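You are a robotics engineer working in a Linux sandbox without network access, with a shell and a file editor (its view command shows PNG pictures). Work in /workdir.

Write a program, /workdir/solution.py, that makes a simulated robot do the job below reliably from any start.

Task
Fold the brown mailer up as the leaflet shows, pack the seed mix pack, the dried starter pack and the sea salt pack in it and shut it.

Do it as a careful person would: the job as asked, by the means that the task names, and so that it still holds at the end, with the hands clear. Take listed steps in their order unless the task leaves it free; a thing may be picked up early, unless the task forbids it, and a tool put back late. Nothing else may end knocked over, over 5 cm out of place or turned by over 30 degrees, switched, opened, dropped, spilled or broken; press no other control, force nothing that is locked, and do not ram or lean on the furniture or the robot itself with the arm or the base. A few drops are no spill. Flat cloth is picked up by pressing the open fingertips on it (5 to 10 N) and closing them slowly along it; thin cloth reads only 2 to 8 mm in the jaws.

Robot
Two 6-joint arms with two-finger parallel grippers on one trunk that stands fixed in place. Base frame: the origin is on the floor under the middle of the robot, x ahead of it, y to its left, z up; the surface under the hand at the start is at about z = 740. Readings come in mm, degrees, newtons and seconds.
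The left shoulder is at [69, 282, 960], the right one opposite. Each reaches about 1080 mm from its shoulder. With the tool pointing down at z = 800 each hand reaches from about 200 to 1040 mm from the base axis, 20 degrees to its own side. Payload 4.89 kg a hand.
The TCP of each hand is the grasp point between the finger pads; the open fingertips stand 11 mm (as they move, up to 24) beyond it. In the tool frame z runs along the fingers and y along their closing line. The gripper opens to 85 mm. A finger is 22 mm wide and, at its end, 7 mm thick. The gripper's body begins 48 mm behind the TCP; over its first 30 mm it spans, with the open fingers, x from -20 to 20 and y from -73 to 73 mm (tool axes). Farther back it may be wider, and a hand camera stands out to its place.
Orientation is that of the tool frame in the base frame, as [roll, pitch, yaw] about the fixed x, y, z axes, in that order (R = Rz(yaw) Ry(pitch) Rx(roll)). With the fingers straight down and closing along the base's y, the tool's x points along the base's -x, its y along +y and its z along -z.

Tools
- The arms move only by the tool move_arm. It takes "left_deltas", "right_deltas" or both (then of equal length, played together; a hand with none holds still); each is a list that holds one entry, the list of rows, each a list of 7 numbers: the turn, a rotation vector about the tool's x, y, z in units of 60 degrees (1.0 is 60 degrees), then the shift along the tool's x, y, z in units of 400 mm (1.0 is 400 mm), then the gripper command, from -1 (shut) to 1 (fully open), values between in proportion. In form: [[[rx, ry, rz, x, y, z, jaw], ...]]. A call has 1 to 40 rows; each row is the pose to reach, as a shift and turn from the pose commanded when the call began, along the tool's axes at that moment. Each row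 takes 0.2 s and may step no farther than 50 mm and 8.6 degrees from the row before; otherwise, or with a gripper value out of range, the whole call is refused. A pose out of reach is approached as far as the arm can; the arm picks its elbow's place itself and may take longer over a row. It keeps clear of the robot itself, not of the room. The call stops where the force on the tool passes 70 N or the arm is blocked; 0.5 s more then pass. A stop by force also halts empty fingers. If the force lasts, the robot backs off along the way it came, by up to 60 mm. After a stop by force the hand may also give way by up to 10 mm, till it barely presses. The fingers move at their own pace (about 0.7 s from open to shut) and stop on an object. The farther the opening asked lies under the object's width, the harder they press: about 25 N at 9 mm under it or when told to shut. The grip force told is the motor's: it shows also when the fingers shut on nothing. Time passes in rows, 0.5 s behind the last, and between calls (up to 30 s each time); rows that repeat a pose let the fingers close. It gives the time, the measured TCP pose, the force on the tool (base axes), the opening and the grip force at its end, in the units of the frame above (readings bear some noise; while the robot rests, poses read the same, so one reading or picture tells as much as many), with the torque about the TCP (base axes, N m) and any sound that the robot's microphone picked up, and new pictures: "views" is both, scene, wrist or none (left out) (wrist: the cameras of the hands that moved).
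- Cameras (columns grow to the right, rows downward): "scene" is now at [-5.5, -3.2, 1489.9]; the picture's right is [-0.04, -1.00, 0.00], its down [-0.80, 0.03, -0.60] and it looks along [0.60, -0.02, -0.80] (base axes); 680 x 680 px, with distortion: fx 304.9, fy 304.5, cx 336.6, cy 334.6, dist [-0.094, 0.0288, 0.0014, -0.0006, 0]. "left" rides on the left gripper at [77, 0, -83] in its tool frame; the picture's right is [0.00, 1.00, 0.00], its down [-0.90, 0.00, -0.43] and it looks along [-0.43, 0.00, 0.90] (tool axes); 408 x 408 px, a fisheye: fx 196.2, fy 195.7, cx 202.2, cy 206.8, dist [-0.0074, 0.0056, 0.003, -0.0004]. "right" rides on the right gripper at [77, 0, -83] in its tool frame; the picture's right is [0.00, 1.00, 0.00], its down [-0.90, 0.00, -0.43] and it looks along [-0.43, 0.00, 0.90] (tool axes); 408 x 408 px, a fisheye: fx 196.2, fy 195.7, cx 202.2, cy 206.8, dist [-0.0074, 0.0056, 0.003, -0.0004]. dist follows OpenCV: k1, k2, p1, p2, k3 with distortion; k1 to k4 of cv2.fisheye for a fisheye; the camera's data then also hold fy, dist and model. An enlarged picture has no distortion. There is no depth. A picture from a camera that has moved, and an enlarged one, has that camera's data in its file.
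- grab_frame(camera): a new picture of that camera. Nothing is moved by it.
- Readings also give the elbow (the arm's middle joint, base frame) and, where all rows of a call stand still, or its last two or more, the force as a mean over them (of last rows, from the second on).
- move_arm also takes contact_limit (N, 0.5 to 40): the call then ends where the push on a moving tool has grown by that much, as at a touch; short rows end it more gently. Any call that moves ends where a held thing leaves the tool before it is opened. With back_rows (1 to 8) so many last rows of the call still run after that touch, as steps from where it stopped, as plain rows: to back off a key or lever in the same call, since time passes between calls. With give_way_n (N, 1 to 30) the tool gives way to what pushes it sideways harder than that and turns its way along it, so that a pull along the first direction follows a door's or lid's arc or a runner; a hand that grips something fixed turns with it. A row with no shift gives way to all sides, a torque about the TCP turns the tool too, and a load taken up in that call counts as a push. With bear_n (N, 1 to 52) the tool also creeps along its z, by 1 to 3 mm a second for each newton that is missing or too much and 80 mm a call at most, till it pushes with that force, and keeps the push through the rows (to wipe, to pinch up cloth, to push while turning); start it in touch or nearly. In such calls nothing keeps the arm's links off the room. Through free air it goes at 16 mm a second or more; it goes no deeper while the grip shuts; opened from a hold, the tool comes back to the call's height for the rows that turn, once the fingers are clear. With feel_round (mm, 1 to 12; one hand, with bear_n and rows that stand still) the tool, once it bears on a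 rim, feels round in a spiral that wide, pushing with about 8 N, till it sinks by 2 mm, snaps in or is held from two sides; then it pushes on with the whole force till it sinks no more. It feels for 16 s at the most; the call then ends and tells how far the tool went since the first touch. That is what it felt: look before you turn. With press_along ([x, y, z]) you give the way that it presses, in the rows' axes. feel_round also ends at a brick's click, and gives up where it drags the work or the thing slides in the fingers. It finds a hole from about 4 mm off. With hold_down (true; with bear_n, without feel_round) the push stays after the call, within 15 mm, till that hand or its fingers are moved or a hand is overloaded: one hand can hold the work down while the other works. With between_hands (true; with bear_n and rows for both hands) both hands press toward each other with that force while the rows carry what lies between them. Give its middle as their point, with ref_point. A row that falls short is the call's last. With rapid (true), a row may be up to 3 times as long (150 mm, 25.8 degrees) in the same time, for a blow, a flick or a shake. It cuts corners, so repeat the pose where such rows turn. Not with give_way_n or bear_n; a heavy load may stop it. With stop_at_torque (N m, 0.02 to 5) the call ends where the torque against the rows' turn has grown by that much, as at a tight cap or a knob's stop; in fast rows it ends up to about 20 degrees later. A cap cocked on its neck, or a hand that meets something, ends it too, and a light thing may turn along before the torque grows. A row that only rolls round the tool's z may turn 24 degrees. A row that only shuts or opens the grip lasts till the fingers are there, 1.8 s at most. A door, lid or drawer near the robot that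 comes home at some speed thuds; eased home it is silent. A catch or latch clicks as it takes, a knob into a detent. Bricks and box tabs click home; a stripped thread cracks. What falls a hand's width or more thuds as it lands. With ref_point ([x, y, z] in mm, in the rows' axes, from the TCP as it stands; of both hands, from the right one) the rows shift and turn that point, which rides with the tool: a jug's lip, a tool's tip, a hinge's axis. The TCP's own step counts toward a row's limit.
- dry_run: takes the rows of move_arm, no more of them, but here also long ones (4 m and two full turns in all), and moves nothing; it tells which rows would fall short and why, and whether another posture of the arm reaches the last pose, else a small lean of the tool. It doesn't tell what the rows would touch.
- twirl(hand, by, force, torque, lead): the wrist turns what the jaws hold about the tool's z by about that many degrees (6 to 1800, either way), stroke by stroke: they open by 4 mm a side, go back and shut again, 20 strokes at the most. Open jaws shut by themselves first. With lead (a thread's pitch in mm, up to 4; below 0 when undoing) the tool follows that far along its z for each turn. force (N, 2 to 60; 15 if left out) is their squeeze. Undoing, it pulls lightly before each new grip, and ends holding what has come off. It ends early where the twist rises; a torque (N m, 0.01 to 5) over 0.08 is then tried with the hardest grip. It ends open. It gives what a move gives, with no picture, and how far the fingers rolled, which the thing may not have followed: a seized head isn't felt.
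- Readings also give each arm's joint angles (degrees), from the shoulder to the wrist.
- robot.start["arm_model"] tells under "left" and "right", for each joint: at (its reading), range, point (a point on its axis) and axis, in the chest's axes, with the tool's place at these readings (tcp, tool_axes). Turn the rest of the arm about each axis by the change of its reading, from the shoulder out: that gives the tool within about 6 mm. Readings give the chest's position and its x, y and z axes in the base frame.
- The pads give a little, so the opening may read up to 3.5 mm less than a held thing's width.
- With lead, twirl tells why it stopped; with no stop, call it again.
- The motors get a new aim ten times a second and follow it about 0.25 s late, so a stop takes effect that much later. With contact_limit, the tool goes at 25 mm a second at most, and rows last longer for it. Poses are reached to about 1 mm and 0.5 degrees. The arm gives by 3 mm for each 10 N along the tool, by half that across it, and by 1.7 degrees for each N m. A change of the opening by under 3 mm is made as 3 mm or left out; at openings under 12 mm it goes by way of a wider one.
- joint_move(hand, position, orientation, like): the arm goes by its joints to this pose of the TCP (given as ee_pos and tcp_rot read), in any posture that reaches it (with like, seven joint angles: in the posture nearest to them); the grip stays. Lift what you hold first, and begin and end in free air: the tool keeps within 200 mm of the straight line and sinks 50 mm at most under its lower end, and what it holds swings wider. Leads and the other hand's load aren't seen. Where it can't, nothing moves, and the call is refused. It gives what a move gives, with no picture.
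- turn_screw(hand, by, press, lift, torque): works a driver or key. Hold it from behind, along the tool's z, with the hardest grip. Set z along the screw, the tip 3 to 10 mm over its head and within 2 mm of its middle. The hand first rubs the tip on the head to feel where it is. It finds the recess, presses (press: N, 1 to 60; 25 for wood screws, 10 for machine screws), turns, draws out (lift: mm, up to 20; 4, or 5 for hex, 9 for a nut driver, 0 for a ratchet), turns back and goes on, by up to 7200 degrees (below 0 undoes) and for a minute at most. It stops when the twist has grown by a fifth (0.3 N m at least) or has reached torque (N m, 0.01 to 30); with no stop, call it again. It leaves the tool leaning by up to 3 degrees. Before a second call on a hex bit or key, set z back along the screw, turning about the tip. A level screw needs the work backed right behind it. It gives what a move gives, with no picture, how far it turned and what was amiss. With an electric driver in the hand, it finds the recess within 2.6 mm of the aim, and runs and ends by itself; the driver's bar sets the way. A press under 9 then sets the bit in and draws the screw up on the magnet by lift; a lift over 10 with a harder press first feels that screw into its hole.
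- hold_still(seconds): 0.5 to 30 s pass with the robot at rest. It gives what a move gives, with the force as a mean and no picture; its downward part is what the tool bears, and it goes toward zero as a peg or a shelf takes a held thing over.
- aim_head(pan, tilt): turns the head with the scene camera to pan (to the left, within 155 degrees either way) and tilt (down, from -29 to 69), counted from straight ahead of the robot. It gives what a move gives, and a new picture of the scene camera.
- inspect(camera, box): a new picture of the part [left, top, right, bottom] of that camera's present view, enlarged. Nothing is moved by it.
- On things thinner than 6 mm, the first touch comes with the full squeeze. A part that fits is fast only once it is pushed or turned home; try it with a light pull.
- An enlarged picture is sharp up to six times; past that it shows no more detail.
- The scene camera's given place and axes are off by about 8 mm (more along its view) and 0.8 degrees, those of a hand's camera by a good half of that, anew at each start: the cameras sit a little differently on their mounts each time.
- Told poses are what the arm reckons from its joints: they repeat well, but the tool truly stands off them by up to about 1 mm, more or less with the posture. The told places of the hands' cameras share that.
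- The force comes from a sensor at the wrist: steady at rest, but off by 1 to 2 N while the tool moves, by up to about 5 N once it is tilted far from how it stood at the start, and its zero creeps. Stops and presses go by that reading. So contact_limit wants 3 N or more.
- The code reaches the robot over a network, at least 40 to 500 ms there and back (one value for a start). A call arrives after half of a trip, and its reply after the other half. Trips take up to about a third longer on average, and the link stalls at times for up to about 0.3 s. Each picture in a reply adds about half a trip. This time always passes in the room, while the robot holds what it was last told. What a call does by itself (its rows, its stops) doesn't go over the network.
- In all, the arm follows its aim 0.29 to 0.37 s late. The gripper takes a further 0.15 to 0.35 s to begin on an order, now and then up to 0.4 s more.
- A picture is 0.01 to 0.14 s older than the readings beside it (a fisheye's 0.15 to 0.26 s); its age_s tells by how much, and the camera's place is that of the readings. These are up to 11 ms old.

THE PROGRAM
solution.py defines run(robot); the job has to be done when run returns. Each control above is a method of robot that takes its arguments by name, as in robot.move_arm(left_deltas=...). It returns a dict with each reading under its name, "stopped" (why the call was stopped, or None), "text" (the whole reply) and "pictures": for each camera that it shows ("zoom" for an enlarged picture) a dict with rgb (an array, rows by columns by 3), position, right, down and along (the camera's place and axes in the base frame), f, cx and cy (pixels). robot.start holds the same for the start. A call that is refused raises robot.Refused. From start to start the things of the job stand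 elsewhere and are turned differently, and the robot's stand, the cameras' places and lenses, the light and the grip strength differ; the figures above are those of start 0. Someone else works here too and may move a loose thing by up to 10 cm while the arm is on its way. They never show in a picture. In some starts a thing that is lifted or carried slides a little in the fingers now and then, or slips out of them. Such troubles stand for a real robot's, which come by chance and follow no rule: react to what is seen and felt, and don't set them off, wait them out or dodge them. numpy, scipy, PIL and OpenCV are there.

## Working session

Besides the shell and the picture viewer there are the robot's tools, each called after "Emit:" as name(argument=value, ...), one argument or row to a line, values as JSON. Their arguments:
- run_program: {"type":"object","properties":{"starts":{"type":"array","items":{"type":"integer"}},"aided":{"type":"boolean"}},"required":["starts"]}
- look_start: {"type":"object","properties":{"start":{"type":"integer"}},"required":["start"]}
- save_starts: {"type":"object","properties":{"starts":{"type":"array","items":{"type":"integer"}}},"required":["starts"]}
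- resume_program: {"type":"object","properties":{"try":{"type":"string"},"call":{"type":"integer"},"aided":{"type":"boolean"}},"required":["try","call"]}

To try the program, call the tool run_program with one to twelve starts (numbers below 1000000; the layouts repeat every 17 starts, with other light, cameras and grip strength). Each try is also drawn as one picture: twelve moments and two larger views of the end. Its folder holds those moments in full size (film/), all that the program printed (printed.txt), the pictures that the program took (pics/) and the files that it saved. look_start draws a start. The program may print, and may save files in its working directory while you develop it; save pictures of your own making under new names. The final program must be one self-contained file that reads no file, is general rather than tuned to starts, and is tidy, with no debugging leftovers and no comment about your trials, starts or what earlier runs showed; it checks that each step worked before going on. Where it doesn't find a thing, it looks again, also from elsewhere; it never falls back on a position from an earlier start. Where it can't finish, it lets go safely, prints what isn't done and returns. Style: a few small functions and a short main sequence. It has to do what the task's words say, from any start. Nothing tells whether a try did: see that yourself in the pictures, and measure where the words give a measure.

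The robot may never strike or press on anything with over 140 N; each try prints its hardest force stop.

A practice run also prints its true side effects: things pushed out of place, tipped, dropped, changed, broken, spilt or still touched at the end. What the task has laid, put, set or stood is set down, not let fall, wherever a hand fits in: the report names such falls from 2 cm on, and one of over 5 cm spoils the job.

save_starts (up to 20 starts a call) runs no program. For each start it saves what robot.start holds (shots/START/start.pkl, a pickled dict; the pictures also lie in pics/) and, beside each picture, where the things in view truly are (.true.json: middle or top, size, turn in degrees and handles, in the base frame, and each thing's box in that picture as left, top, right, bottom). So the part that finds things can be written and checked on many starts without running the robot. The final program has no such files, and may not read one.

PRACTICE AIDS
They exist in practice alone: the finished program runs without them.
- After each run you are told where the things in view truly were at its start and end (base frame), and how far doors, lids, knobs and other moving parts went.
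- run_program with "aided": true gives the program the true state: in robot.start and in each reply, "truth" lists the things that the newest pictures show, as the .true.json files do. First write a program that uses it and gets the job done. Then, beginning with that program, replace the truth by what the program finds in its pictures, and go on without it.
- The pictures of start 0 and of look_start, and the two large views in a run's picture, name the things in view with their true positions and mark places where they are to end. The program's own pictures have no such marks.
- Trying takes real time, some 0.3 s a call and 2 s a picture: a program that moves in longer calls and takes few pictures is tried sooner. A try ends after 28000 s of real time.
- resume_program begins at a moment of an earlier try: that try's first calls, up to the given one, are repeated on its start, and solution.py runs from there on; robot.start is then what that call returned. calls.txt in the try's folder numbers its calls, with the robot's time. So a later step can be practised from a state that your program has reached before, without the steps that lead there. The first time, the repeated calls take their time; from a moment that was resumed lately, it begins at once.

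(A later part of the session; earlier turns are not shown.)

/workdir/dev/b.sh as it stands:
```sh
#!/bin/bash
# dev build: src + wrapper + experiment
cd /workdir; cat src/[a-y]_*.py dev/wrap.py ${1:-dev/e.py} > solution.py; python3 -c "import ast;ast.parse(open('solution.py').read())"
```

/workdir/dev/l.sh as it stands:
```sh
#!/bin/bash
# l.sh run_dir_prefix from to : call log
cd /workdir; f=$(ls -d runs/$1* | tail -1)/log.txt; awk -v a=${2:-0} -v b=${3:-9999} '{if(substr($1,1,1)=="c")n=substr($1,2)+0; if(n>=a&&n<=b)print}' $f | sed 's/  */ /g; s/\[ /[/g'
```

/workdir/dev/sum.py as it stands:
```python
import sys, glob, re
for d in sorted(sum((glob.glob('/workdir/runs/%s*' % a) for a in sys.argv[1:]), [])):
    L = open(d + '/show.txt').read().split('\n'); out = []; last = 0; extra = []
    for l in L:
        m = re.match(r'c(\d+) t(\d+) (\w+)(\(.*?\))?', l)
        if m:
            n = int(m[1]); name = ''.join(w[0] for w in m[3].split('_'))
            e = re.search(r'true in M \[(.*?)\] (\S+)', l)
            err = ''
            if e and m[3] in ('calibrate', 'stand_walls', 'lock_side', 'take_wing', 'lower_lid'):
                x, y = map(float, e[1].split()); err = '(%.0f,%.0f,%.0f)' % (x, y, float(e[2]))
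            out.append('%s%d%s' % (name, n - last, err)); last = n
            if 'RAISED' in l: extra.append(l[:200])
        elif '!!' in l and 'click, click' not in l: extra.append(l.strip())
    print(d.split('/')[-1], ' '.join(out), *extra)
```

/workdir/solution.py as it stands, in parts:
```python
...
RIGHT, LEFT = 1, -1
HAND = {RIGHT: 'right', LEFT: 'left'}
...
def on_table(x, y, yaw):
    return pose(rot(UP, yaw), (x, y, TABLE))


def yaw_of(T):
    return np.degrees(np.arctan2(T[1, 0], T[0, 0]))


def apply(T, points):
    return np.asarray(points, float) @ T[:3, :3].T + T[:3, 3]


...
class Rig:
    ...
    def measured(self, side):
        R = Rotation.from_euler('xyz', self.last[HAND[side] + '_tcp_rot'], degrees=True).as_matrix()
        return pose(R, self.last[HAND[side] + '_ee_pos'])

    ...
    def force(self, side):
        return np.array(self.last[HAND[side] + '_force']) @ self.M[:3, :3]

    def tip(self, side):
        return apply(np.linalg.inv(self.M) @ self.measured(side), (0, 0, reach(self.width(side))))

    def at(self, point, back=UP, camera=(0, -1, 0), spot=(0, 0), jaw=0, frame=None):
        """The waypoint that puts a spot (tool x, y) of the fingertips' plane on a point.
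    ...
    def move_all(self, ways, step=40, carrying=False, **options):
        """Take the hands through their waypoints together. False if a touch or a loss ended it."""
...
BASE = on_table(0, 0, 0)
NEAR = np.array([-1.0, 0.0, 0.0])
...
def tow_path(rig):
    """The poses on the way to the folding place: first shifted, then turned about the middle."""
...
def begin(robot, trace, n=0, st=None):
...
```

Emit:
run_program(
  starts=[0,1,9,13,16],
  aided=true,
)

```text
start 0: the program ran to its end; ended at 717 s after 382 calls; force stops 0; side effects: none; picture: runs/057_start0/film.png
truly, at the start (base frame, mm): brown mailer middle [648.0, 32.0, 741.0], turned -101.0 degrees; seed mix pack middle [888.0, 271.0, 748.0], turned -126.0 degrees; brown mailer inside top [652.0, 31.0, 743.0], turned -101.0 degrees; dried starter pack middle [587.0, 361.0, 748.0], turned -53.0 degrees; sea salt pack middle [667.0, -329.0, 748.0], turned -10.0 degrees; brown mailer right inner wall middle [608.0, -185.0, 741.0], turned to 0.0 degrees (shut 90.0, open 0.0); brown mailer right front ear middle [527.0, -81.0, 741.0], turned to -0.0 degrees (shut 90.0, open 0.0); brown mailer right wall top middle [615.0, -148.0, 741.0], turned to 0.0 degrees (shut 90.0, open 0.0); brown mailer right outer wall middle [622.0, -109.0, 741.0], turned to 0.0 degrees (shut 90.0, open 0.0); brown mailer left inner wall middle [689.0, 249.0, 741.0], turned to 0.0 degrees (shut 90.0, open 0.0); brown mailer left wall top middle [682.0, 212.0, 741.0], turned to 0.0 degrees (shut 90.0, open 0.0); brown mailer left front ear middle [576.0, 182.0, 741.0], turned to -0.0 degrees (shut 90.0, open 0.0); brown mailer left outer wall middle [675.0, 174.0, 741.0], turned to 0.0 degrees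 (shut 90.0, open 0.0); brown mailer right back ear middle [720.0, -117.0, 741.0], turned to 0.0 degrees (shut 90.0, open 0.0); brown mailer front wall middle [551.0, 50.0, 741.0], turned to 0.0 degrees (shut 90.0, open 0.0); brown mailer left back ear middle [769.0, 146.0, 741.0], turned to 0.0 degrees (shut 90.0, open 0.0)
truly, at the end (base frame, mm): brown mailer middle [617.0, 2.0, 741.0], turned -89.0 degrees; brown mailer right wall top middle [620.0, -103.0, 813.0], turned to 83.1 degrees (shut 90.0, open 0.0); brown mailer left wall top middle [615.0, 107.0, 813.0], turned to 90.1 degrees (shut 90.0, open 0.0); brown mailer right outer wall middle [620.0, -106.0, 777.0], turned to 89.7 degrees (shut 90.0, open 0.0); brown mailer left outer wall middle [615.0, 111.0, 777.0], turned to 89.6 degrees (shut 90.0, open 0.0); brown mailer right lid wing middle [620.0, -95.0, 783.0], turned to 89.2 degrees (shut 90.0, open 0.0); brown mailer left lid wing middle [616.0, 100.0, 783.0], turned to 89.2 degrees (shut 90.0, open 0.0); brown mailer right inner wall middle [620.0, -99.0, 778.0], turned to 96.3 degrees (shut 90.0, open 0.0); brown mailer left inner wall middle [615.0, 104.0, 778.0], turned to 89.3 degrees (shut 90.0, open 0.0); brown mailer right front ear middle [584.0, -104.0, 776.0], turned to 89.6 degrees (shut 90.0, open 0.0); brown mailer left front ear middle [580.0, 107.0, 776.0], turned to 89.6 degrees (shut 90.0, open 0.0); brown mailer lid middle [618.0, 2.0, 810.0], turned to 91.0 degrees (shut 90.0, open 0.0); brown mailer back wall middle [681.0, 4.0, 777.0], turned to 91.1 degrees (shut 90.0, open 0.0); brown mailer tuck flap middle [556.0, 1.0, 776.0], turned to 88.6 degrees (shut 90.0, open 0.0); brown mailer front wall middle [553.0, 1.0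, 777.0], turned to 89.3 degrees (shut 90.0, open 0.0)
truly, parts that move: brown mailer right inner wall turns from 90 (shut) to 0 (open) degrees: 0 at the start, 0 to 123.3 on the way, 96.3 at the end; brown mailer right front ear turns from 90 (shut) to 0 (open) degrees: -0 at the start, -2.6 to 169.3 on the way, 89.6 at the end; brown mailer right wall top turns from 90 (shut) to 0 (open) degrees: 0 at the start, -0.9 to 85.4 on the way, 83.1 at the end; brown mailer right outer wall turns from 90 (shut) to 0 (open) degrees: 0 at the start, 0 to 90.7 on the way, 89.7 at the end; brown mailer left inner wall turns from 90 (shut) to 0 (open) degrees: 0 at the start, 0 to 108.8 on the way, 89.3 at the end; brown mailer left wall top turns from 90 (shut) to 0 (open) degrees: 0 at the start, -0.1 to 90.2 on the way, 90.1 at the end; brown mailer left front ear turns from 90 (shut) to 0 (open) degrees: -0 at the start, -2.6 to 168.4 on the way, 89.6 at the end; brown mailer left outer wall turns from 90 (shut) to 0 (open) degrees: 0 at the start, 0 to 90.4 on the way, 89.6 at the end
DONE

start 1: the program ran to its end; ended at 799 s after 369 calls; force stops 0; side effects: none; picture: runs/057_start1/film.png
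truly, at the start (base frame, mm): brown mailer middle [559.0, 138.0, 741.0], turned -96.0 degrees; seed mix pack middle [793.0, 505.0, 748.0], turned 172.0 degrees; brown mailer inside top [563.0, 138.0, 743.0], turned -96.0 degrees; dried starter pack middle [757.0, 361.0, 748.0], turned -119.0 degrees; sea salt pack middle [638.0, -229.0, 748.0], turned 150.0 degrees; brown mailer left inner wall middle [584.0, 358.0, 741.0], turned to 0.0 degrees (shut 90.0, open 0.0); brown mailer left wall top middle [579.0, 320.0, 741.0], turned to 0.0 degrees (shut 90.0, open 0.0); brown mailer left outer wall middle [575.0, 281.0, 741.0], turned to 0.0 degrees (shut 90.0, open 0.0); brown mailer right inner wall middle [534.0, -81.0, 741.0], turned to 0.0 degrees (shut 90.0, open 0.0); brown mailer right wall top middle [539.0, -43.0, 741.0], turned to 0.0 degrees (shut 90.0, open 0.0); brown mailer left front ear middle [476.0, 282.0, 741.0], turned to -0.0 degrees (shut 90.0, open 0.0); brown mailer right outer wall middle [543.0, -5.0, 741.0], turned to 0.0 degrees (shut 90.0, open 0.0); brown mailer right back ear middle [642.0, -6.0, 741.0], turned to 0.0 degrees (shut 90.0, open 0.0); brown mailer left back ear middle [672.0, 260.0, 741.0], turned to 0.0 degrees (shut 90.0, open 0.0); brown mailer right front ear middle [446.0, 16.0, 741.0], turned to -0.0 degrees (shut 90.0, open 0.0); brown mailer right lid wing middle [742.0, -7.0, 741.0], turned to 0.0 degrees (shut 90.0, open 0.0)
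truly, at the end (base frame, mm): brown mailer middle [589.0, 2.0, 741.0], turned -91.0 degrees; brown mailer left wall top middle [592.0, 107.0, 813.0], turned to 86.4 degrees (shut 90.0, open 0.0); brown mailer right wall top middle [587.0, -103.0, 813.0], turned to 85.2 degrees (shut 90.0, open 0.0); brown mailer left outer wall middle [592.0, 111.0, 777.0], turned to 89.6 degrees (shut 90.0, open 0.0); brown mailer right outer wall middle [586.0, -106.0, 777.0], turned to 89.6 degrees (shut 90.0, open 0.0); brown mailer left lid wing middle [592.0, 99.0, 784.0], turned to 89.1 degrees (shut 90.0, open 0.0); brown mailer right lid wing middle [587.0, -95.0, 784.0], turned to 89.2 degrees (shut 90.0, open 0.0); brown mailer left inner wall middle [592.0, 103.0, 778.0], turned to 93.1 degrees (shut 90.0, open 0.0); brown mailer right inner wall middle [587.0, -99.0, 778.0], turned to 94.2 degrees (shut 90.0, open 0.0); brown mailer left front ear middle [557.0, 108.0, 776.0], turned to 89.6 degrees (shut 90.0, open 0.0); brown mailer right front ear middle [551.0, -102.0, 776.0], turned to 89.6 degrees (shut 90.0, open 0.0); brown mailer lid middle [590.0, 2.0, 811.0], turned to 90.5 degrees (shut 90.0, open 0.0); brown mailer tuck flap middle [528.0, 4.0, 777.0], turned to 89.2 degrees (shut 90.0, open 0.0); brown mailer back wall middle [653.0, 0.0, 777.0], turned to 91.1 degrees (shut 90.0, open 0.0); brown mailer front wall middle [525.0, 4.0, 777.0], turned to 89.2 degrees (shut 90.0, open 0.0)
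truly, parts that move: brown mailer left inner wall turns from 90 (shut) to 0 (open) degrees: 0 at the start, 0 to 136.1 on the way, 93.1 at the end; brown mailer left wall top turns from 90 (shut) to 0 (open) degrees: 0 at the start, -0.3 to 87.6 on the way, 86.4 at the end; brown mailer left outer wall turns from 90 (shut) to 0 (open) degrees: 0 at the start, 0 to 90.4 on the way, 89.6 at the end; brown mailer right inner wall turns from 90 (shut) to 0 (open) degrees: 0 at the start, 0 to 117 on the way, 94.2 at the end; brown mailer right wall top turns from 90 (shut) to 0 (open) degrees: 0 at the start, -0.1 to 87.5 on the way, 85.2 at the end; brown mailer left front ear turns from 90 (shut) to 0 (open) degrees: -0 at the start, -8.6 to 172 on the way, 89.6 at the end; brown mailer right outer wall turns from 90 (shut) to 0 (open) degrees: 0 at the start, 0 to 92.3 on the way, 89.6 at the end; brown mailer right back ear turns from 90 (shut) to 0 (open) degrees: 0 at the start, 0 to 172 on the way, 89.6 at the end
DONE

start 9: the program ran to its end; ended at 754 s after 410 calls; force stops 0; side effects: none; picture: runs/057_start9/film.png
truly, at the start (base frame, mm): brown mailer middle [609.0, 0.0, 741.0], turned -113.0 degrees; seed mix pack middle [714.0, 338.0, 748.0], turned -177.0 degrees; brown mailer inside top [612.0, -1.0, 743.0], turned -113.0 degrees; dried starter pack middle [519.0, 232.0, 748.0], turned 26.0 degrees; sea salt pack middle [565.0, -388.0, 748.0], turned -137.0 degrees; brown mailer left inner wall middle [694.0, 204.0, 741.0], turned to 0.0 degrees (shut 90.0, open 0.0); brown mailer left wall top middle [679.0, 169.0, 741.0], turned to 0.0 degrees (shut 90.0, open 0.0); brown mailer right inner wall middle [524.0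, -204.0, 741.0], turned to 0.0 degrees (shut 90.0, open 0.0); brown mailer left outer wall middle [664.0, 133.0, 741.0], turned to 0.0 degrees (shut 90.0, open 0.0); brown mailer left front ear middle [570.0, 161.0, 741.0], turned to -0.0 degrees (shut 90.0, open 0.0); brown mailer right wall top middle [538.0, -169.0, 741.0], turned to 0.0 degrees (shut 90.0, open 0.0); brown mailer right outer wall middle [553.0, -133.0, 741.0], turned to 0.0 degrees (shut 90.0, open 0.0); brown mailer right back ear middle [648.0, -161.0, 741.0], turned to 0.0 degrees (shut 90.0, open 0.0); brown mailer left back ear middle [751.0, 86.0, 741.0], turned to 0.0 degrees (shut 90.0, open 0.0); brown mailer right front ear middle [467.0, -86.0, 741.0], turned to -0.0 degrees (shut 90.0, open 0.0); brown mailer right lid wing middle [744.0, -190.0, 741.0], turned to 0.0 degrees (shut 90.0, open 0.0)
truly, at the end (base frame, mm): brown mailer middle [590.0, 1.0, 741.0], turned -91.0 degrees; brown mailer right wall top middle [588.0, -104.0, 813.0], turned to 84.7 degrees (shut 90.0, open 0.0); brown mailer left wall top middle [593.0, 106.0, 813.0], turned to 90.3 degrees (shut 90.0, open 0.0); brown mailer right outer wall middle [588.0, -107.0, 777.0], turned to 89.6 degrees (shut 90.0, open 0.0); brown mailer left outer wall middle [593.0, 110.0, 777.0], turned to 89.6 degrees (shut 90.0, open 0.0); brown mailer right lid wing middle [589.0, -96.0, 784.0], turned to 89.2 degrees (shut 90.0, open 0.0); brown mailer left lid wing middle [593.0, 99.0, 784.0], turned to 89.2 degrees (shut 90.0, open 0.0); brown mailer right inner wall middle [588.0, -100.0, 778.0], turned to 94.7 degrees (shut 90.0, open 0.0); brown mailer left inner wall middle [593.0, 103.0, 777.0], turned to 89.1 degrees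 (shut 90.0, open 0.0); brown mailer left front ear middle [557.0, 107.0, 776.0], turned to 89.6 degrees (shut 90.0, open 0.0); brown mailer right front ear middle [553.0, -103.0, 776.0], turned to 89.6 degrees (shut 90.0, open 0.0); brown mailer lid middle [591.0, 1.0, 811.0], turned to 90.3 degrees (shut 90.0, open 0.0); brown mailer back wall middle [654.0, 0.0, 777.0], turned to 91.1 degrees (shut 90.0, open 0.0); brown mailer tuck flap middle [529.0, 3.0, 777.0], turned to 89.4 degrees (shut 90.0, open 0.0); brown mailer front wall middle [526.0, 3.0, 777.0], turned to 89.2 degrees (shut 90.0, open 0.0)
truly, parts that move: brown mailer left inner wall turns from 90 (shut) to 0 (open) degrees: 0 at the start, 0 to 116.8 on the way, 89.1 at the end; brown mailer left wall top turns from 90 (shut) to 0 (open) degrees: 0 at the start, -0.1 to 91.4 on the way, 90.3 at the end; brown mailer right inner wall turns from 90 (shut) to 0 (open) degrees: 0 at the start, 0 to 122.5 on the way, 94.7 at the end; brown mailer left outer wall turns from 90 (shut) to 0 (open) degrees: 0 at the start, 0 to 90.4 on the way, 89.6 at the end; brown mailer left front ear turns from 90 (shut) to 0 (open) degrees: -0 at the start, -9.1 to 170.8 on the way, 89.6 at the end; brown mailer right wall top turns from 90 (shut) to 0 (open) degrees: 0 at the start, -0.8 to 87.4 on the way, 84.7 at the end; brown mailer right outer wall turns from 90 (shut) to 0 (open) degrees: 0 at the start, 0 to 93 on the way, 89.6 at the end; brown mailer right back ear turns from 90 (shut) to 0 (open) degrees: 0 at the start, 0 to 172 on the way, 89.6 at the end
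DONE

start 13: the program ran to its end; ended at 102 s after 59 calls; force stops 1, the hardest at 70 N; side effects: kit box right inner is still touched; kit box left inner is still touched; picture: runs/057_start13/film.png
truly, at the start (base frame, mm): brown mailer middle [584.0, 129.0, 741.0], turned -57.0 degrees; seed mix pack middle [751.0, 452.0, 748.0], turned 104.0 degrees; brown mailer inside top [587.0, 131.0, 743.0], turned -57.0 degrees; dried starter pack middle [488.0, 523.0, 748.0], turned -74.0 degrees; sea salt pack middle [506.0, -212.0, 748.0], turned 151.0 degrees; brown mailer right front ear middle [576.0, -37.0, 741.0], turned to -0.0 degrees (shut 90.0, open 0.0); brown mailer left inner wall middle [462.0, 314.0, 741.0], turned to 0.0 degrees (shut 90.0, open 0.0); brown mailer right outer wall middle [664.0, 9.0, 741.0], turned to 0.0 degrees (shut 90.0, open 0.0); brown mailer right wall top middle [685.0, -23.0, 741.0], turned to 0.0 degrees (shut 90.0, open 0.0); brown mailer front wall middle [501.0, 74.0, 741.0], turned to 0.0 degrees (shut 90.0, open 0.0); brown mailer left wall top middle [483.0, 282.0, 741.0], turned to 0.0 degrees (shut 90.0, open 0.0); brown mailer right inner wall middle [706.0, -55.0, 741.0], turned to 0.0 degrees (shut 90.0, open 0.0); brown mailer left back ear middle [592.0, 295.0, 741.0], turned to 0.0 degrees (shut 90.0, open 0.0); brown mailer left outer wall middle [505.0, 249.0, 741.0], turned to 0.0 degrees (shut 90.0, open 0.0); brown mailer left lid wing middle [681.0, 341.0, 741.0], turned to 0.0 degrees (shut 90.0, open 0.0); brown mailer right back ear middle [740.0, 72.0, 741.0], turned to 0.0 degrees (shut 90.0, open 0.0)
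truly, at the end (base frame, mm): brown mailer middle [488.0, -11.0, 742.0], turned -80.0 degrees; seed mix pack middle [751.0, 452.0, 748.0], turned 104.0 degrees; brown mailer inside top [492.0, -10.0, 743.0], turned -80.0 degrees; dried starter pack middle [488.0, 523.0, 748.0], turned -74.0 degrees; sea salt pack middle [497.0, -369.0, 748.0], turned -180.0 degrees; brown mailer right inner wall middle [527.0, -228.0, 742.0], turned to 0.1 degrees (shut 90.0, open 0.0); brown mailer left inner wall middle [450.0, 207.0, 741.0], turned to 0.1 degrees (shut 90.0, open 0.0); brown mailer right wall top middle [520.0, -191.0, 742.0], turned to -0.1 degrees (shut 90.0, open 0.0); brown mailer left wall top middle [456.0, 170.0, 742.0], turned to -0.1 degrees (shut 90.0, open 0.0); brown mailer right outer wall middle [513.0, -152.0, 742.0], turned to 0.0 degrees (shut 90.0, open 0.0); brown mailer left outer wall middle [463.0, 131.0, 742.0], turned to 0.0 degrees (shut 90.0, open 0.0); brown mailer left back ear middle [562.0, 138.0, 742.0], turned to 0.1 degrees (shut 90.0, open 0.0); brown mailer right back ear middle [608.0, -125.0, 742.0], turned to 0.0 degrees (shut 90.0, open 0.0); brown mailer right front ear middle [415.0, -159.0, 742.0], turned to 0.0 degrees (shut 90.0, open 0.0); brown mailer left front ear middle [368.0, 104.0, 742.0], turned to 0.0 degrees (shut 90.0, open 0.0); brown mailer left lid wing middle [662.0, 146.0, 742.0], turned to 0.0 degrees (shut 90.0, open 0.0)
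truly, parts that move: brown mailer right front ear turns from 90 (shut) to 0 (open) degrees: -0 at the start, -0 to -0 on the way, 0 at the end; brown mailer left inner wall turns from 90 (shut) to 0 (open) degrees: 0 at the start, 0 to 0.1 on the way, 0.1 at the end; brown mailer right outer wall turns from 90 (shut) to 0 (open) degrees: 0 at the start, 0 to 0 on the way, 0 at the end; brown mailer right wall top turns from 90 (shut) to 0 (open) degrees: 0 at the start, -0.1 to 0 on the way, -0.1 at the end; brown mailer front wall turns from 90 (shut) to 0 (open) degrees: 0 at the start, 0 to 0 on the way, -0 at the end; brown mailer left wall top turns from 90 (shut) to 0 (open) degrees: 0 at the start, -0.1 to 0 on the way, -0.1 at the end; brown mailer right inner wall turns from 90 (shut) to 0 (open) degrees: 0 at the start, 0 to 0.1 on the way, 0.1 at the end; brown mailer left back ear turns from 90 (shut) to 0 (open) degrees: 0 at the start, 0 to 0.1 on the way, 0.1 at the end
FAILED a move fell short: stopped in row 5 (left hand): the force on the tool passed its limit at 70 N (the readings are from after the stop); the commanded pose is now the measured one

start 16: the program ran to its end; ended at 781 s after 396 calls; force stops 0; side effects: none; picture: runs/057_start16/film.png
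truly, at the start (base frame, mm): brown mailer middle [594.0, 31.0, 741.0], turned -71.0 degrees; seed mix pack middle [739.0, 330.0, 748.0], turned 149.0 degrees; brown mailer inside top [598.0, 33.0, 743.0], turned -71.0 degrees; dried starter pack middle [469.0, 411.0, 748.0], turned 17.0 degrees; sea salt pack middle [512.0, -295.0, 748.0], turned 105.0 degrees; brown mailer right front ear middle [544.0, -127.0, 741.0], turned to -0.0 degrees (shut 90.0, open 0.0); brown mailer left inner wall middle [523.0, 241.0, 741.0], turned to 0.0 degrees (shut 90.0, open 0.0); brown mailer right outer wall middle [640.0, -105.0, 741.0], turned to 0.0 degrees (shut 90.0, open 0.0); brown mailer left wall top middle [536.0, 205.0, 741.0], turned to 0.0 degrees (shut 90.0, open 0.0); brown mailer front wall middle [500.0, 0.0, 741.0], turned to 0.0 degrees (shut 90.0, open 0.0); brown mailer left back ear middle [644.0, 190.0, 741.0], turned to 0.0 degrees (shut 90.0, open 0.0); brown mailer right wall top middle [653.0, -142.0, 741.0], turned to 0.0 degrees (shut 90.0, open 0.0); brown mailer left outer wall middle [548.0, 168.0, 741.0], turned to 0.0 degrees (shut 90.0, open 0.0); brown mailer right inner wall middle [665.0, -178.0, 741.0], turned to 0.0 degrees (shut 90.0, open 0.0); brown mailer left lid wing middle [742.0, 212.0, 741.0], turned to 0.0 degrees (shut 90.0, open 0.0); brown mailer right back ear middle [730.0, -64.0, 741.0], turned to 0.0 degrees (shut 90.0, open 0.0)
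truly, at the end (base frame, mm): brown mailer middle [590.0, 1.0, 741.0], turned -88.0 degrees; brown mailer right wall top middle [593.0, -104.0, 813.0], turned to 84.7 degrees (shut 90.0, open 0.0); brown mailer left wall top middle [587.0, 106.0, 813.0], turned to 88.5 degrees (shut 90.0, open 0.0); brown mailer right outer wall middle [593.0, -108.0, 777.0], turned to 89.6 degrees (shut 90.0, open 0.0); brown mailer left outer wall middle [587.0, 109.0, 777.0], turned to 89.6 degrees (shut 90.0, open 0.0); brown mailer right lid wing middle [593.0, -96.0, 784.0], turned to 89.2 degrees (shut 90.0, open 0.0); brown mailer left lid wing middle [588.0, 98.0, 784.0], turned to 89.0 degrees (shut 90.0, open 0.0); brown mailer right inner wall middle [593.0, -101.0, 778.0], turned to 94.7 degrees (shut 90.0, open 0.0); brown mailer left inner wall middle [588.0, 102.0, 778.0], turned to 91.1 degrees (shut 90.0, open 0.0); brown mailer right front ear middle [557.0, -105.0, 776.0], turned to 89.6 degrees (shut 90.0, open 0.0); brown mailer left front ear middle [552.0, 105.0, 776.0], turned to 89.6 degrees (shut 90.0, open 0.0); brown mailer lid middle [590.0, 1.0, 810.0], turned to 90.8 degrees (shut 90.0, open 0.0); brown mailer tuck flap middle [529.0, -1.0, 776.0], turned to 88.9 degrees (shut 90.0, open 0.0); brown mailer back wall middle [654.0, 3.0, 777.0], turned to 91.1 degrees (shut 90.0, open 0.0); brown mailer front wall middle [526.0, -1.0, 777.0], turned to 89.2 degrees (shut 90.0, open 0.0)
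truly, parts that move: brown mailer right front ear turns from 90 (shut) to 0 (open) degrees: -0 at the start, -9.1 to 169.1 on the way, 89.6 at the end; brown mailer left inner wall turns from 90 (shut) to 0 (open) degrees: 0 at the start, 0 to 121 on the way, 91.1 at the end; brown mailer right outer wall turns from 90 (shut) to 0 (open) degrees: 0 at the start, 0 to 91.1 on the way, 89.6 at the end; brown mailer left wall top turns from 90 (shut) to 0 (open) degrees: 0 at the start, -0.1 to 89.6 on the way, 88.5 at the end; brown mailer front wall turns from 90 (shut) to 0 (open) degrees: 0 at the start, 0 to 139.9 on the way, 89.2 at the end; brown mailer left back ear turns from 90 (shut) to 0 (open) degrees: 0 at the start, 0 to 172 on the way, 89.6 at the end; brown mailer right wall top turns from 90 (shut) to 0 (open) degrees: 0 at the start, -0.6 to 87.2 on the way, 84.7 at the end; brown mailer left outer wall turns from 90 (shut) to 0 (open) degrees: 0 at the start, 0 to 90.4 on the way, 89.6 at the end
DONE
```

```bash
cd /workdir; dev/l.sh 057_start13 36 60 | cut -c1-150; python3 dev/sum.py 057 | cut -c1-230; grep -h ">>" runs/057_*/show.txt | grep -v "mailer" | grep -v "751" | cut -c1-120; for d in runs/057*; do grep -h "card" $d/show.txt | awk '{printf "%s%s ", substr($2,1,1), $NF}'; echo; done; for d in runs/057*; do grep -h "share" $d/log.txt | awk '{printf "%s ", $NF}'; echo; done
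```

```text
c36 t66 r n4 goal [368.9 -346.1 160.1] at [368.9 -345.8 160. ] w69.9 F[-0.3 0.2 0.3] 
c37 t69 r n7 goal [412.8 -552.5 270. ] at [414. -552. 269.8] w84.8 F[-0. -0.2 -0.4] 
c37 t69 l n7 goal [-455.4 20.1 270. ] at [-455.1 20.7 270.3] w85.3 F[-0.1 0.2 -0.4] 
 fit [583.9 128.9] -56.6 share 1.00
c41 t69 make_room true in M [-0. 0.2] -0.4 tilt 0 |
 fit [583.9 128.7] -56.6 share 1.00
c43 t76 r n16 goal [135. -98. 22.] at [134.2 -98.5 23.3] w0.0 F[-0.7 -0.2 0.4] 
c43 t76 l n16 goal [0. 290. 22.] at [0.2 289. 22.1] w0.0 F[0.2 -0.6 0. ] 
c44 t78 r n5 cont=5 goal [135. -98. -0.] at [134.6 -97.6 3.2] w0.0 F[-0.2 -0.3 0.4] the force on the tool changed by as much
c44 t78 l n5 cont=5 goal [0. 290. -0.] at [0.1 289.5 2.6] w0.0 F[0.3 0.1 1.3] the force on the tool changed by as much
c45 t79 r n3 bear=12 goal [134.6 -97.6 3.2] at [134.5 -97.6 2.9] w0.0 F[-0.3 -3.7 12.5] 
c45 t79 l n3 bear=12 goal [0.1 289.5 2.6] at [0.1 289.6 2.4] w0.0 F[-1.7 -2.2 11.8] 
 >> c46 brown mailer [584. 129. 742.] -> [528. 17. 742.] tilt 0
c46 t82 r n9 goal [205.2 -225.1 2.9] at [204.4 -222.3 3. ] w0.0 F[-2.8 4.1 12.1] 
c46 t82 l n9 goal [70.2 162.9 2.4] at [68.9 165.6 2.6] w0.0 F[-2.2 3.4 10.9] 
c47 t83 r n3 goal [205.2 -225.1 92.9] at [205.9 -225.3 87.6] w0.0 F[0.1 -0.3 -0.2] 
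c47 t83 l n3 goal [70.2 162.9 92.4] at [69.4 162.7 86.7] w0.0 F[0.2 0.5 -0.3] 
 fit [526.3 15.3] -57.8 share 0.89
c49 t86 r n6 goal [220. -0. 22.] at [218.8 1.1 22.8] w0.0 F[-0. -0.6 0.8] 
c49 t86 l n6 goal [-122. 208. 22.] at [-121.9 208.4 22.3] w0.0 F[-0.1 -0. 0.3] 
c50 t88 r n5 cont=5 goal [220. -0. -0.] at [220. 0.6 3.3] w0.0 F[-0.5 -0.3 0.7] the force on the tool changed by as much
c50 t88 l n5 cont=5 goal [-122. 208. -0.] at [-121.7 208. 2.9] w0.0 F[-0.5 0.4 0.6] the force on the tool changed by as much
c51 t89 r n3 bear=12 goal [220. 0.6 3.3] at [220. 0.6 3. ] w0.0 F[-0.9 -3.1 12.7] 
c51 t89 l n3 bear=12 goal [-121.7 208. 2.9] at [-121.7 208. 2.6] w0.0 F[-2.5 -1.9 11.3] 
 >> c52 brown mailer [527. 16. 742.] -> [498. -14. 742.] tilt 0
c52 t92 r n9 goal [204.4 -129.2 3. ] at [206. -126.5 3.2] w0.0 F[1.6 4.9 12.2] 
c52 t92 l n9 goal [-29.1 195.9 2.6] at [-29.8 196.2 2.7] w0.0 F[-4.3 -1.6 10.8] 
c53 t93 r n3 goal [204.4 -129.2 93. ] at [204.7 -129.6 87.7] w0.0 F[-0.7 -0.2 0. ] 
c53 t93 l n3 goal [-29.1 195.9 92.6] at [-29.1 195.9 87.5] w0.0 F[-0.6 -0.2 -0.5] 
 fit [496.9 -14.2] -76.0 share 0.98
c55 t96 r n8 goal [220. 0. 22.] at [219.4 -0.1 22.3] w0.0 F[-0.1 0.2 -0.3] 
c55 t96 l n8 goal [-220. -0. 22.] at [-220.9 0. 21.6] w0.0 F[-0.2 -0.5 0.1] 
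c56 t98 r n5 cont=5 goal [220. 0. -0.] at [219.7 0.3 3.4] w0.0 F[0.7 0.2 0.8] the force on the tool changed by as much
c56 t98 l n5 cont=5 goal [-220. -0. -0.] at [-220.1 0.3 2.9] w0.0 F[-0.1 -0.6 -0.2] the force on the tool changed by as much
c57 t100 r n3 bear=12 goal [219.7 0.3 3.4] at [219.7 0.2 3.1] w0.0 F[0.2 -2.4 12.8] 
c57 t100 l n3 bear=12 goal [-220.1 0.3 2.9] at [-220.1 0.4 2.6] w0.0 F[-1.3 -2.9 12.9] 
 >> c58 brown mailer [498. -14. 742.] -> [488. -11. 742.] tilt 0
c58 t102 r n5 goal [198. -56.4 3.1] at [214. -21.6 4.2] w0.0 F[0.2 0.1 0.2] the force on the tool passed its limit a
c58 t102 l n5 goal [-229. 49.8 2.6] at [-223.5 14.5 3.4] w0.0 F[0.3 -0.4 0.4] the force on the tool passed its limit a
c59 t102 place_mailer RAISED a move fell short: stopped in row 5 (left hand): the force on the tool passed its limit at 70 N (the readings are from a 
057_start0 c19(-0,0,-0) s1 mr35 pm14 c19(0,0,-0) cbe19 cbe22 cfw20 cfe10 cfe17 cs23 sw15(0,1,-0) rs5 ls12(-0,-2,-2) cs18 rs5 ls7(-0,-2,-0) pi22 pib5 pi18 pib5 pi18 pib6 tw6(0,-1,-1) cf5 tw3(0,3,0) ll3(-0,4,0) sw9 tf9 sl12
057_start1 c19(0,-1,0) s1 mr21 pm14 c19(0,-1,0) cbe19 cbe22 cfw20 cfe10 cfe17 cs22 sw16(-0,-1,-0) rs5 ls9(0,-4,-1) cs19 rs5 ls10(-0,-3,-0) pi22 pib5 pi18 pib5 pi18 pib6 tw6(-1,0,-1) cf5 tw3(-0,2,-0) ll3(-0,4,0) sw9 tf9 sl12
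057_start13 c19(-0,0,-0) s1 mr21 pm18 c59 t102 place_mailer RAISED a move fell short: stopped in row 5 (left hand): the force on the tool passed its limit at 70 N (the readings are from a true in M [-5.3 -7.9] -3.9 tilt 0 |
057_start16 c19(0,-1,0) s1 mr39 pm20 c19(0,0,0) cbe19 cbe23 cfw21 cfe10 cfe17 cs23 sw16(0,-1,-0) rs5 ls11(-0,-4,-1) cs19 rs4 ls9(-1,-3,-0) pi22 pib5 pi18 pib5 pi18 pib6 tw6(-0,-2,-0) cf5 tw3(-0,1,-0) ll3(-0,3,0) sw9 tf9 sl12
057_start9 c19(-0,1,-1) s1 mr51 pm20 c19(0,0,-0) cbe19 cbe22 cfw21 cfe10 cfe17 cs22 sw15(-0,0,-1) rs6 ls11(1,-1,-2) cs19 rs4 ls13(-0,-3,-1) pi22 pib5 pi18 pib5 pi18 pib6 tw6(-0,0,-1) cf5 tw3(0,3,-0) ll3(0,4,-1) sw9 tf9 sl12
   >> c32 seed mix pack [888. 271. 748.] -> [888. 271. 768.] tilt 0
   >> c33 seed mix pack [888. 271. 768.] -> [820. 370. 762.] tilt 1
   >> c34 seed mix pack [820. 370. 762.] -> [821. 370. 748.] tilt 0
   >> c45 sea salt pack [ 667. -329.  748.] -> [ 659. -394.  748.] tilt 0
   >> c278 seed mix pack [821. 369. 748.] -> [821. 369. 769.] tilt 0
   >> c279 seed mix pack [821. 369. 769.] -> [599. -49. 795.] tilt 16
   >> c280 seed mix pack [599. -49. 795.] -> [600. -56. 759.] tilt 16
   >> c301 dried starter pack [587. 361. 748.] -> [587. 361. 768.] tilt 0
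   >> c302 dried starter pack [587. 361. 768.] -> [597.  53. 794.] tilt 16
   >> c303 dried starter pack [597.  53. 794.] -> [597.  59. 758.] tilt 16
   >> c324 sea salt pack [ 659. -394.  748.] -> [ 659. -394.  768.] tilt 0
   >> c325 sea salt pack [ 659. -394.  768.] -> [600.   2. 785.] tilt 0
   >> c326 sea salt pack [600.   2. 785.] -> [599.   2. 761.] tilt 0
   >> c32 sea salt pack [ 638. -229.  748.] -> [ 638. -229.  768.] tilt 0
   >> c33 sea salt pack [ 638. -229.  768.] -> [ 638. -370.  769.] tilt 0
   >> c34 sea salt pack [ 638. -370.  769.] -> [ 638. -370.  748.] tilt 0
   >> c265 seed mix pack [793. 505. 748.] -> [793. 505. 768.] tilt 0
   >> c266 seed mix pack [793. 505. 768.] -> [547. -49. 794.] tilt 16
   >> c267 seed mix pack [547. -49. 794.] -> [547. -54. 758.] tilt 16
   >> c288 dried starter pack [757. 361. 748.] -> [757. 361. 768.] tilt 0
   >> c289 dried starter pack [757. 361. 768.] -> [549.  54. 796.] tilt 16
   >> c290 dried starter pack [549.  54. 796.] -> [549.  60. 759.] tilt 16
   >> c311 sea salt pack [ 638. -369.  748.] -> [ 638. -369.  769.] tilt 0
   >> c312 sea salt pack [ 638. -369.  769.] -> [548.   3. 786.] tilt 0
   >> c313 sea salt pack [548.   3. 786.] -> [548.   3. 761.] tilt 0
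   >> c32 sea salt pack [ 506. -212.  748.] -> [ 505. -212.  770.] tilt 0
   >> c33 sea salt pack [ 505. -212.  770.] -> [ 497. -370.  769.] tilt 0
   >> c34 sea salt pack [ 497. -370.  769.] -> [ 497. -369.  749.] tilt 0
   >> c27 seed mix pack [739. 330. 748.] -> [756. 392. 748.] tilt 0
   >> c34 seed mix pack [757. 393. 748.] -> [757. 393. 769.] tilt 0
   >> c35 seed mix pack [757. 393. 769.] -> [722. 369. 770.] tilt 0
   >> c36 seed mix pack [722. 369. 770.] -> [721. 370. 749.] tilt 0
   >> c50 sea salt pack [ 514. -295.  748.] -> [ 514. -295.  769.] tilt 0
   >> c51 sea salt pack [ 514. -295.  769.] -> [ 513. -370.  769.] tilt 0
   >> c52 sea salt pack [ 513. -370.  769.] -> [ 513. -370.  748.] tilt 0
   >> c292 seed mix pack [721. 370. 748.] -> [721. 370. 769.] tilt 0
   >> c293 seed mix pack [721. 370. 769.] -> [499. -54. 794.] tilt 16
   >> c294 seed mix pack [499. -54. 794.] -> [499. -58. 758.] tilt 16
   >> c315 dried starter pack [469. 411. 748.] -> [469. 411. 768.] tilt 0
   >> c316 dried starter pack [469. 411. 768.] -> [497.  51. 795.] tilt 16
   >> c317 dried starter pack [497.  51. 795.] -> [496.  56. 758.] tilt 16
   >> c338 sea salt pack [ 513. -369.  748.] -> [ 512. -369.  769.] tilt 0
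   >> c339 sea salt pack [ 512. -369.  769.] -> [498.  -1. 786.] tilt 0
   >> c340 sea salt pack [498.  -1. 786.] -> [497.  -1. 762.] tilt 0
   >> c29 dried starter pack [519. 232. 748.] -> [557. 288. 748.] tilt 0
   >> c30 dried starter pack [557. 288. 748.] -> [574. 312. 748.] tilt 0
   >> c46 dried starter pack [574. 313. 748.] -> [574. 313. 769.] tilt 0
   >> c47 dried starter pack [574. 313. 769.] -> [572. 370. 769.] tilt 0
   >> c48 dried starter pack [572. 370. 769.] -> [572. 370. 748.] tilt 0
   >> c62 seed mix pack [714. 339. 748.] -> [714. 339. 769.] tilt 0
   >> c63 seed mix pack [714. 339. 769.] -> [707. 370. 768.] tilt 0
   >> c64 seed mix pack [707. 370. 768.] -> [707. 370. 748.] tilt 0
   >> c306 seed mix pack [707. 370. 748.] -> [707. 370. 769.] tilt 0
   >> c307 seed mix pack [707. 370. 769.] -> [501. -50. 795.] tilt 16
   >> c308 seed mix pack [501. -50. 795.] -> [501. -55. 758.] tilt 16
   >> c329 dried starter pack [572. 371. 748.] -> [572. 371. 769.] tilt 0
   >> c330 dried starter pack [572. 371. 769.] -> [502.  54. 795.] tilt 16
   >> c331 dried starter pack [502.  54. 795.] -> [502.  60. 758.] tilt 16
   >> c352 sea salt pack [ 565. -388.  748.] -> [ 565. -388.  769.] tilt 0
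   >> c353 sea salt pack [ 565. -388.  769.] -> [499.   3. 786.] tilt 0
   >> c354 sea salt pack [499.   3. 786.] -> [499.   3. 762.] tilt 0
s0.06 s0.04 s0.15 r0.55 r0.07 l0.53 l0.06 s0.03 s0.01 l-0.00 r-0.00 
s0.04 s0.01 s0.20 r0.56 r0.07 l0.52 l0.06 s0.01 s0.02 l0.00 r-0.00 

s0.03 s0.03 s0.23 r0.55 r0.06 l0.52 l0.06 s0.01 s0.00 l0.00 r-0.00 
s0.04 s0.02 s0.29 r0.56 r0.05 l0.54 l0.05 s0.01 s0.01 l0.00 r0.00 
0.59 0.89 1.00 1.00 1.00 1.00 0.99 1.00 0.89 0.84 0.84 0.91 0.90 0.87 0.69 0.98 1.00 1.00 1.00 1.00 1.00 
1.00 0.87 1.00 1.00 1.00 0.96 0.99 0.88 0.81 0.81 0.91 0.91 0.91 0.69 0.97 1.00 1.00 1.00 1.00 1.00 
0.83 0.87 1.00 1.00 1.00 0.89 0.98 
0.71 0.88 1.00 1.00 1.00 1.00 0.97 0.98 0.98 0.87 0.80 0.80 0.90 0.89 0.90 0.73 0.98 1.00 1.00 1.00 1.00 1.00 
0.63 0.84 1.00 1.00 1.00 1.00 1.00 0.98 0.98 0.98 0.86 0.78 0.78 0.91 0.89 0.90 0.72 0.95 1.00 1.00 1.00 1.00 1.00 
```

View /workdir/runs/057_start13/film.png

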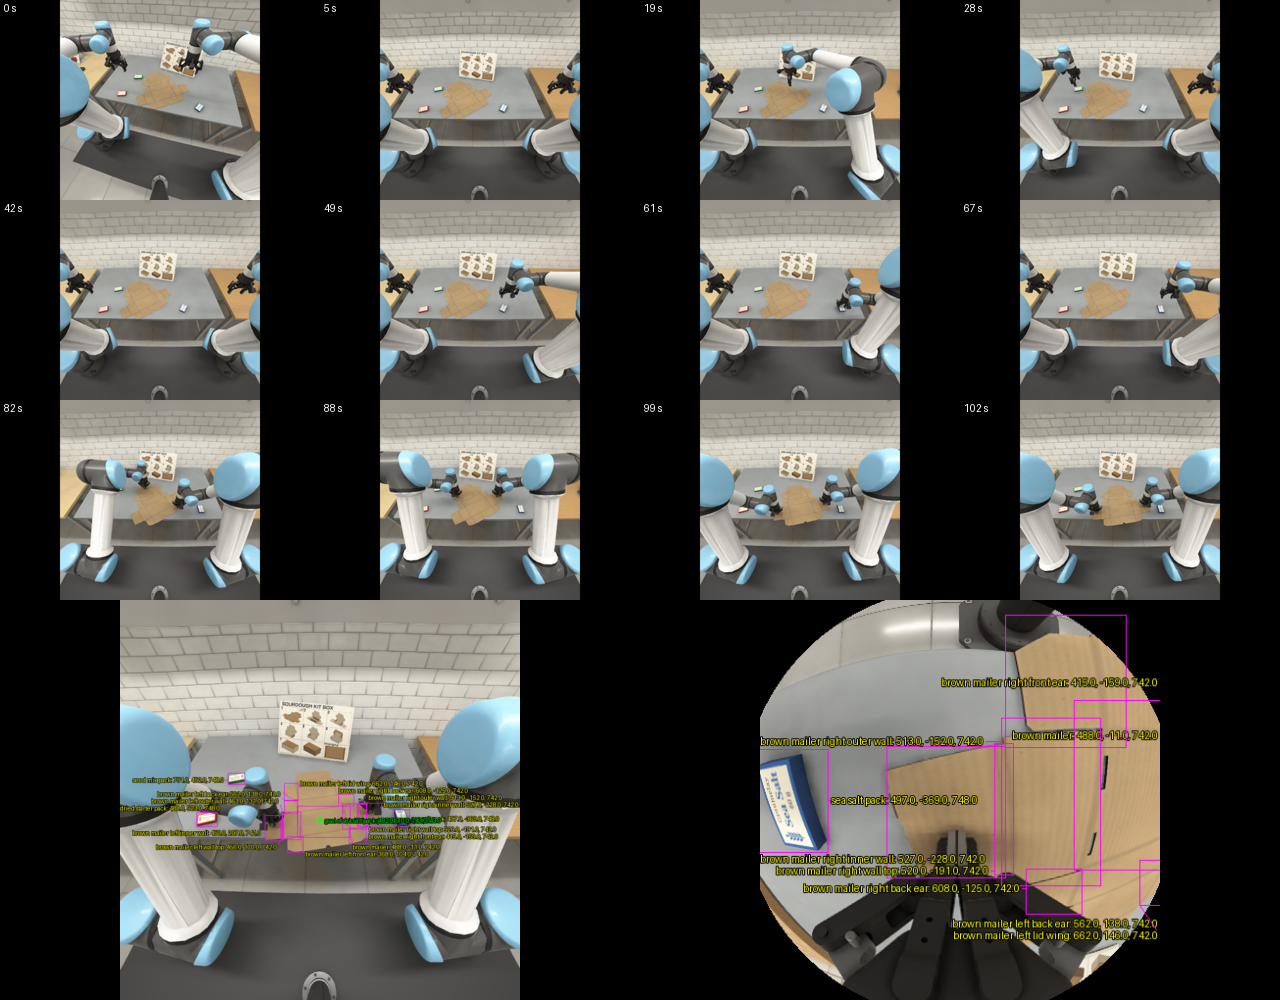

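```bash
cd /workdir; tail -3 runs/057_start13/calls.txt | cut -c1-600; cp dev/e.py dev/e_all.py; cat > dev/e.py <<'EOF'
def go(robot):
    rig = begin(robot, '', *RESUME)
    rig.M = on_table(496.9, -14.2, -76.0); rig.aim = {s: (rig.measured(s), 0) for s in HAND}
    path = tow_path(rig)[:9]; print(rig.edge, [(M[:2, 3], round(yaw_of(M))) for M in path])
    points = {LEFT: (-220, 0), RIGHT: (220, 0)}
    z = {s: rig.tip(s)[2] for s in HAND}
    for M in path:
        rig.move_all({s: rig.at((*apply(M, (*points[s], 0))[:2], z[s]), camera=NEAR, frame=BASE) for s in HAND}, step=20)
        print(rig.last['left_joint angles'], rig.last['left_elbow'], rig.force(LEFT), rig.force(RIGHT))
EOF
st=$(awk '$1==41' runs/057_start13/state.txt | tail -1 | cut -d' ' -f2-); dev/b.sh; echo "RESUME = 57, json.loads('''$st''')" >> solution.py
```

```text
57 100.0 s move_arm
58 101.7 s move_arm
59 102.0 s inspect
```

Emit:
resume_program(
  try="057_start13",
  call=57,
  aided=true,
)

```text
start 13: the program ran to its end; ended at 106 s after 6 calls; force stops 0; side effects: kit box right inner is still touched; kit box left inner is still touched; picture: runs/058_start13/film.png
truly, at the start (base frame, mm): brown mailer middle [584.0, 129.0, 741.0], turned -57.0 degrees; seed mix pack middle [751.0, 452.0, 748.0], turned 104.0 degrees; brown mailer inside top [587.0, 131.0, 743.0], turned -57.0 degrees; dried starter pack middle [488.0, 523.0, 748.0], turned -74.0 degrees; sea salt pack middle [506.0, -212.0, 748.0], turned 151.0 degrees; brown mailer right front ear middle [576.0, -37.0, 741.0], turned to -0.0 degrees (shut 90.0, open 0.0); brown mailer left inner wall middle [462.0, 314.0, 741.0], turned to 0.0 degrees (shut 90.0, open 0.0); brown mailer right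 outer wall middle [664.0, 9.0, 741.0], turned to 0.0 degrees (shut 90.0, open 0.0); brown mailer right wall top middle [685.0, -23.0, 741.0], turned to 0.0 degrees (shut 90.0, open 0.0); brown mailer front wall middle [501.0, 74.0, 741.0], turned to 0.0 degrees (shut 90.0, open 0.0); brown mailer left wall top middle [483.0, 282.0, 741.0], turned to 0.0 degrees (shut 90.0, open 0.0); brown mailer right inner wall middle [706.0, -55.0, 741.0], turned to 0.0 degrees (shut 90.0, open 0.0); brown mailer left back ear middle [592.0, 295.0, 741.0], turned to 0.0 degrees (shut 90.0, open 0.0); brown mailer left outer wall middle [505.0, 249.0, 741.0], turned to 0.0 degrees (shut 90.0, open 0.0); brown mailer left lid wing middle [681.0, 341.0, 741.0], turned to 0.0 degrees (shut 90.0, open 0.0); brown mailer right back ear middle [740.0, 72.0, 741.0], turned to 0.0 degrees (shut 90.0, open 0.0)
truly, at the end (base frame, mm): brown mailer middle [490.0, -4.0, 742.0], turned -85.0 degrees; seed mix pack middle [751.0, 452.0, 748.0], turned 104.0 degrees; brown mailer inside top [494.0, -4.0, 743.0], turned -85.0 degrees; dried starter pack middle [488.0, 523.0, 748.0], turned -74.0 degrees; sea salt pack middle [497.0, -369.0, 748.0], turned -180.0 degrees; brown mailer right inner wall middle [508.0, -224.0, 741.0], turned to 0.1 degrees (shut 90.0, open 0.0); brown mailer left inner wall middle [471.0, 216.0, 741.0], turned to 0.1 degrees (shut 90.0, open 0.0); brown mailer right wall top middle [505.0, -186.0, 741.0], turned to -0.1 degrees (shut 90.0, open 0.0); brown mailer left wall top middle [475.0, 178.0, 741.0], turned to -0.1 degrees (shut 90.0, open 0.0); brown mailer right outer wall middle [502.0, -148.0, 741.0], turned to -0.0 degrees (shut 90.0, open 0.0); brown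 mailer left outer wall middle [478.0, 139.0, 741.0], turned to -0.0 degrees (shut 90.0, open 0.0); brown mailer right front ear middle [403.0, -146.0, 742.0], turned to 0.0 degrees (shut 90.0, open 0.0); brown mailer left back ear middle [576.0, 137.0, 742.0], turned to 0.1 degrees (shut 90.0, open 0.0); brown mailer right back ear middle [599.0, -129.0, 742.0], turned to 0.0 degrees (shut 90.0, open 0.0); brown mailer left front ear middle [381.0, 121.0, 742.0], turned to 0.0 degrees (shut 90.0, open 0.0); brown mailer left lid wing middle [677.0, 136.0, 742.0], turned to 0.0 degrees (shut 90.0, open 0.0)
truly, parts that move: brown mailer right front ear turns from 90 (shut) to 0 (open) degrees: -0 at the start, -0 to -0 on the way, 0 at the end; brown mailer left inner wall turns from 90 (shut) to 0 (open) degrees: 0 at the start, 0 to 0.1 on the way, 0.1 at the end; brown mailer right outer wall turns from 90 (shut) to 0 (open) degrees: 0 at the start, 0 to 0 on the way, -0 at the end; brown mailer right wall top turns from 90 (shut) to 0 (open) degrees: 0 at the start, -0.1 to 0 on the way, -0.1 at the end; brown mailer front wall turns from 90 (shut) to 0 (open) degrees: 0 at the start, 0 to 0 on the way, -0 at the end; brown mailer left wall top turns from 90 (shut) to 0 (open) degrees: 0 at the start, -0.1 to 0 on the way, -0.1 at the end; brown mailer right inner wall turns from 90 (shut) to 0 (open) degrees: 0 at the start, 0 to 0.1 on the way, 0.1 at the end; brown mailer left back ear turns from 90 (shut) to 0 (open) degrees: 0 at the start, 0 to 0.1 on the way, 0.1 at the end
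398.0 [(array([496.9, -14.2]), -76), (array([491.7, -14. ]), -76), (array([490.8,  -9.4]), -81), (array([490.2,  -4.7]), -85), (array([490.,   0.]), -90)]
[12.2, 20.3, 0.0, 133.1, 153.4, 89.9, 12.3] [201.9, 382.0, 1358.9] [-1.2 -3.2 13. ] [-0.3 -2.4  9.8]
[12.3, 20.0, 0.0, 133.9, 154.5, 90.0, 12.0] [200.0, 382.0, 1359.1] [ 0.5  4.3 12.3] [1.8 3.3 8.7]
[10.8, 20.7, 0.0, 132.3, 153.0, 89.7, 10.2] [206.1, 384.9, 1357.9] [ 0.5 -5.9 13.9] [1.3 3.6 9.4]
[9.5, 21.7, 0.0, 130.4, 152.1, 89.8, 8.9] [214.0, 386.9, 1355.1] [-0.  -6.  13.8] [0.7 4.1 9.7]
[8.5, 22.9, 0.0, 128.2, 151.1, 89.8, 8.0] [223.0, 389.0, 1350.9] [ 0.8 -6.6 14.1] [ 0.7  4.2 10.1]
DONE
```

```bash
cd /workdir; cat > dev/e.py <<'EOF'
def go(robot):
    rig = begin(robot, '', *RESUME)
    rig.M = on_table(496.9, -14.2, -76.0); rig.aim = {s: (rig.measured(s), 0) for s in HAND}
    path = tow_path(rig)[:9]
    points = {LEFT: (-220, 0), RIGHT: (220, 0)}
    z = {s: rig.tip(s)[2] for s in HAND}
    for P in (path, path[::-1], path, path[::-1], path, path[::-1], path):
        try: rig.move_all({s: [rig.at((*apply(M, (*points[s], 0))[:2], z[s]), camera=NEAR, frame=BASE) for M in P] for s in HAND}, step=20)
        except Failed: print(rig.last['text'][:700]); break
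        print(rig.force(LEFT), rig.force(RIGHT), rig.tip(LEFT))
EOF
st=$(awk '$1==41' runs/057_start13/state.txt | tail -1 | cut -d' ' -f2-); dev/b.sh; echo "RESUME = 57, json.loads('''$st''')" >> solution.py
```

```text
(no output)
```

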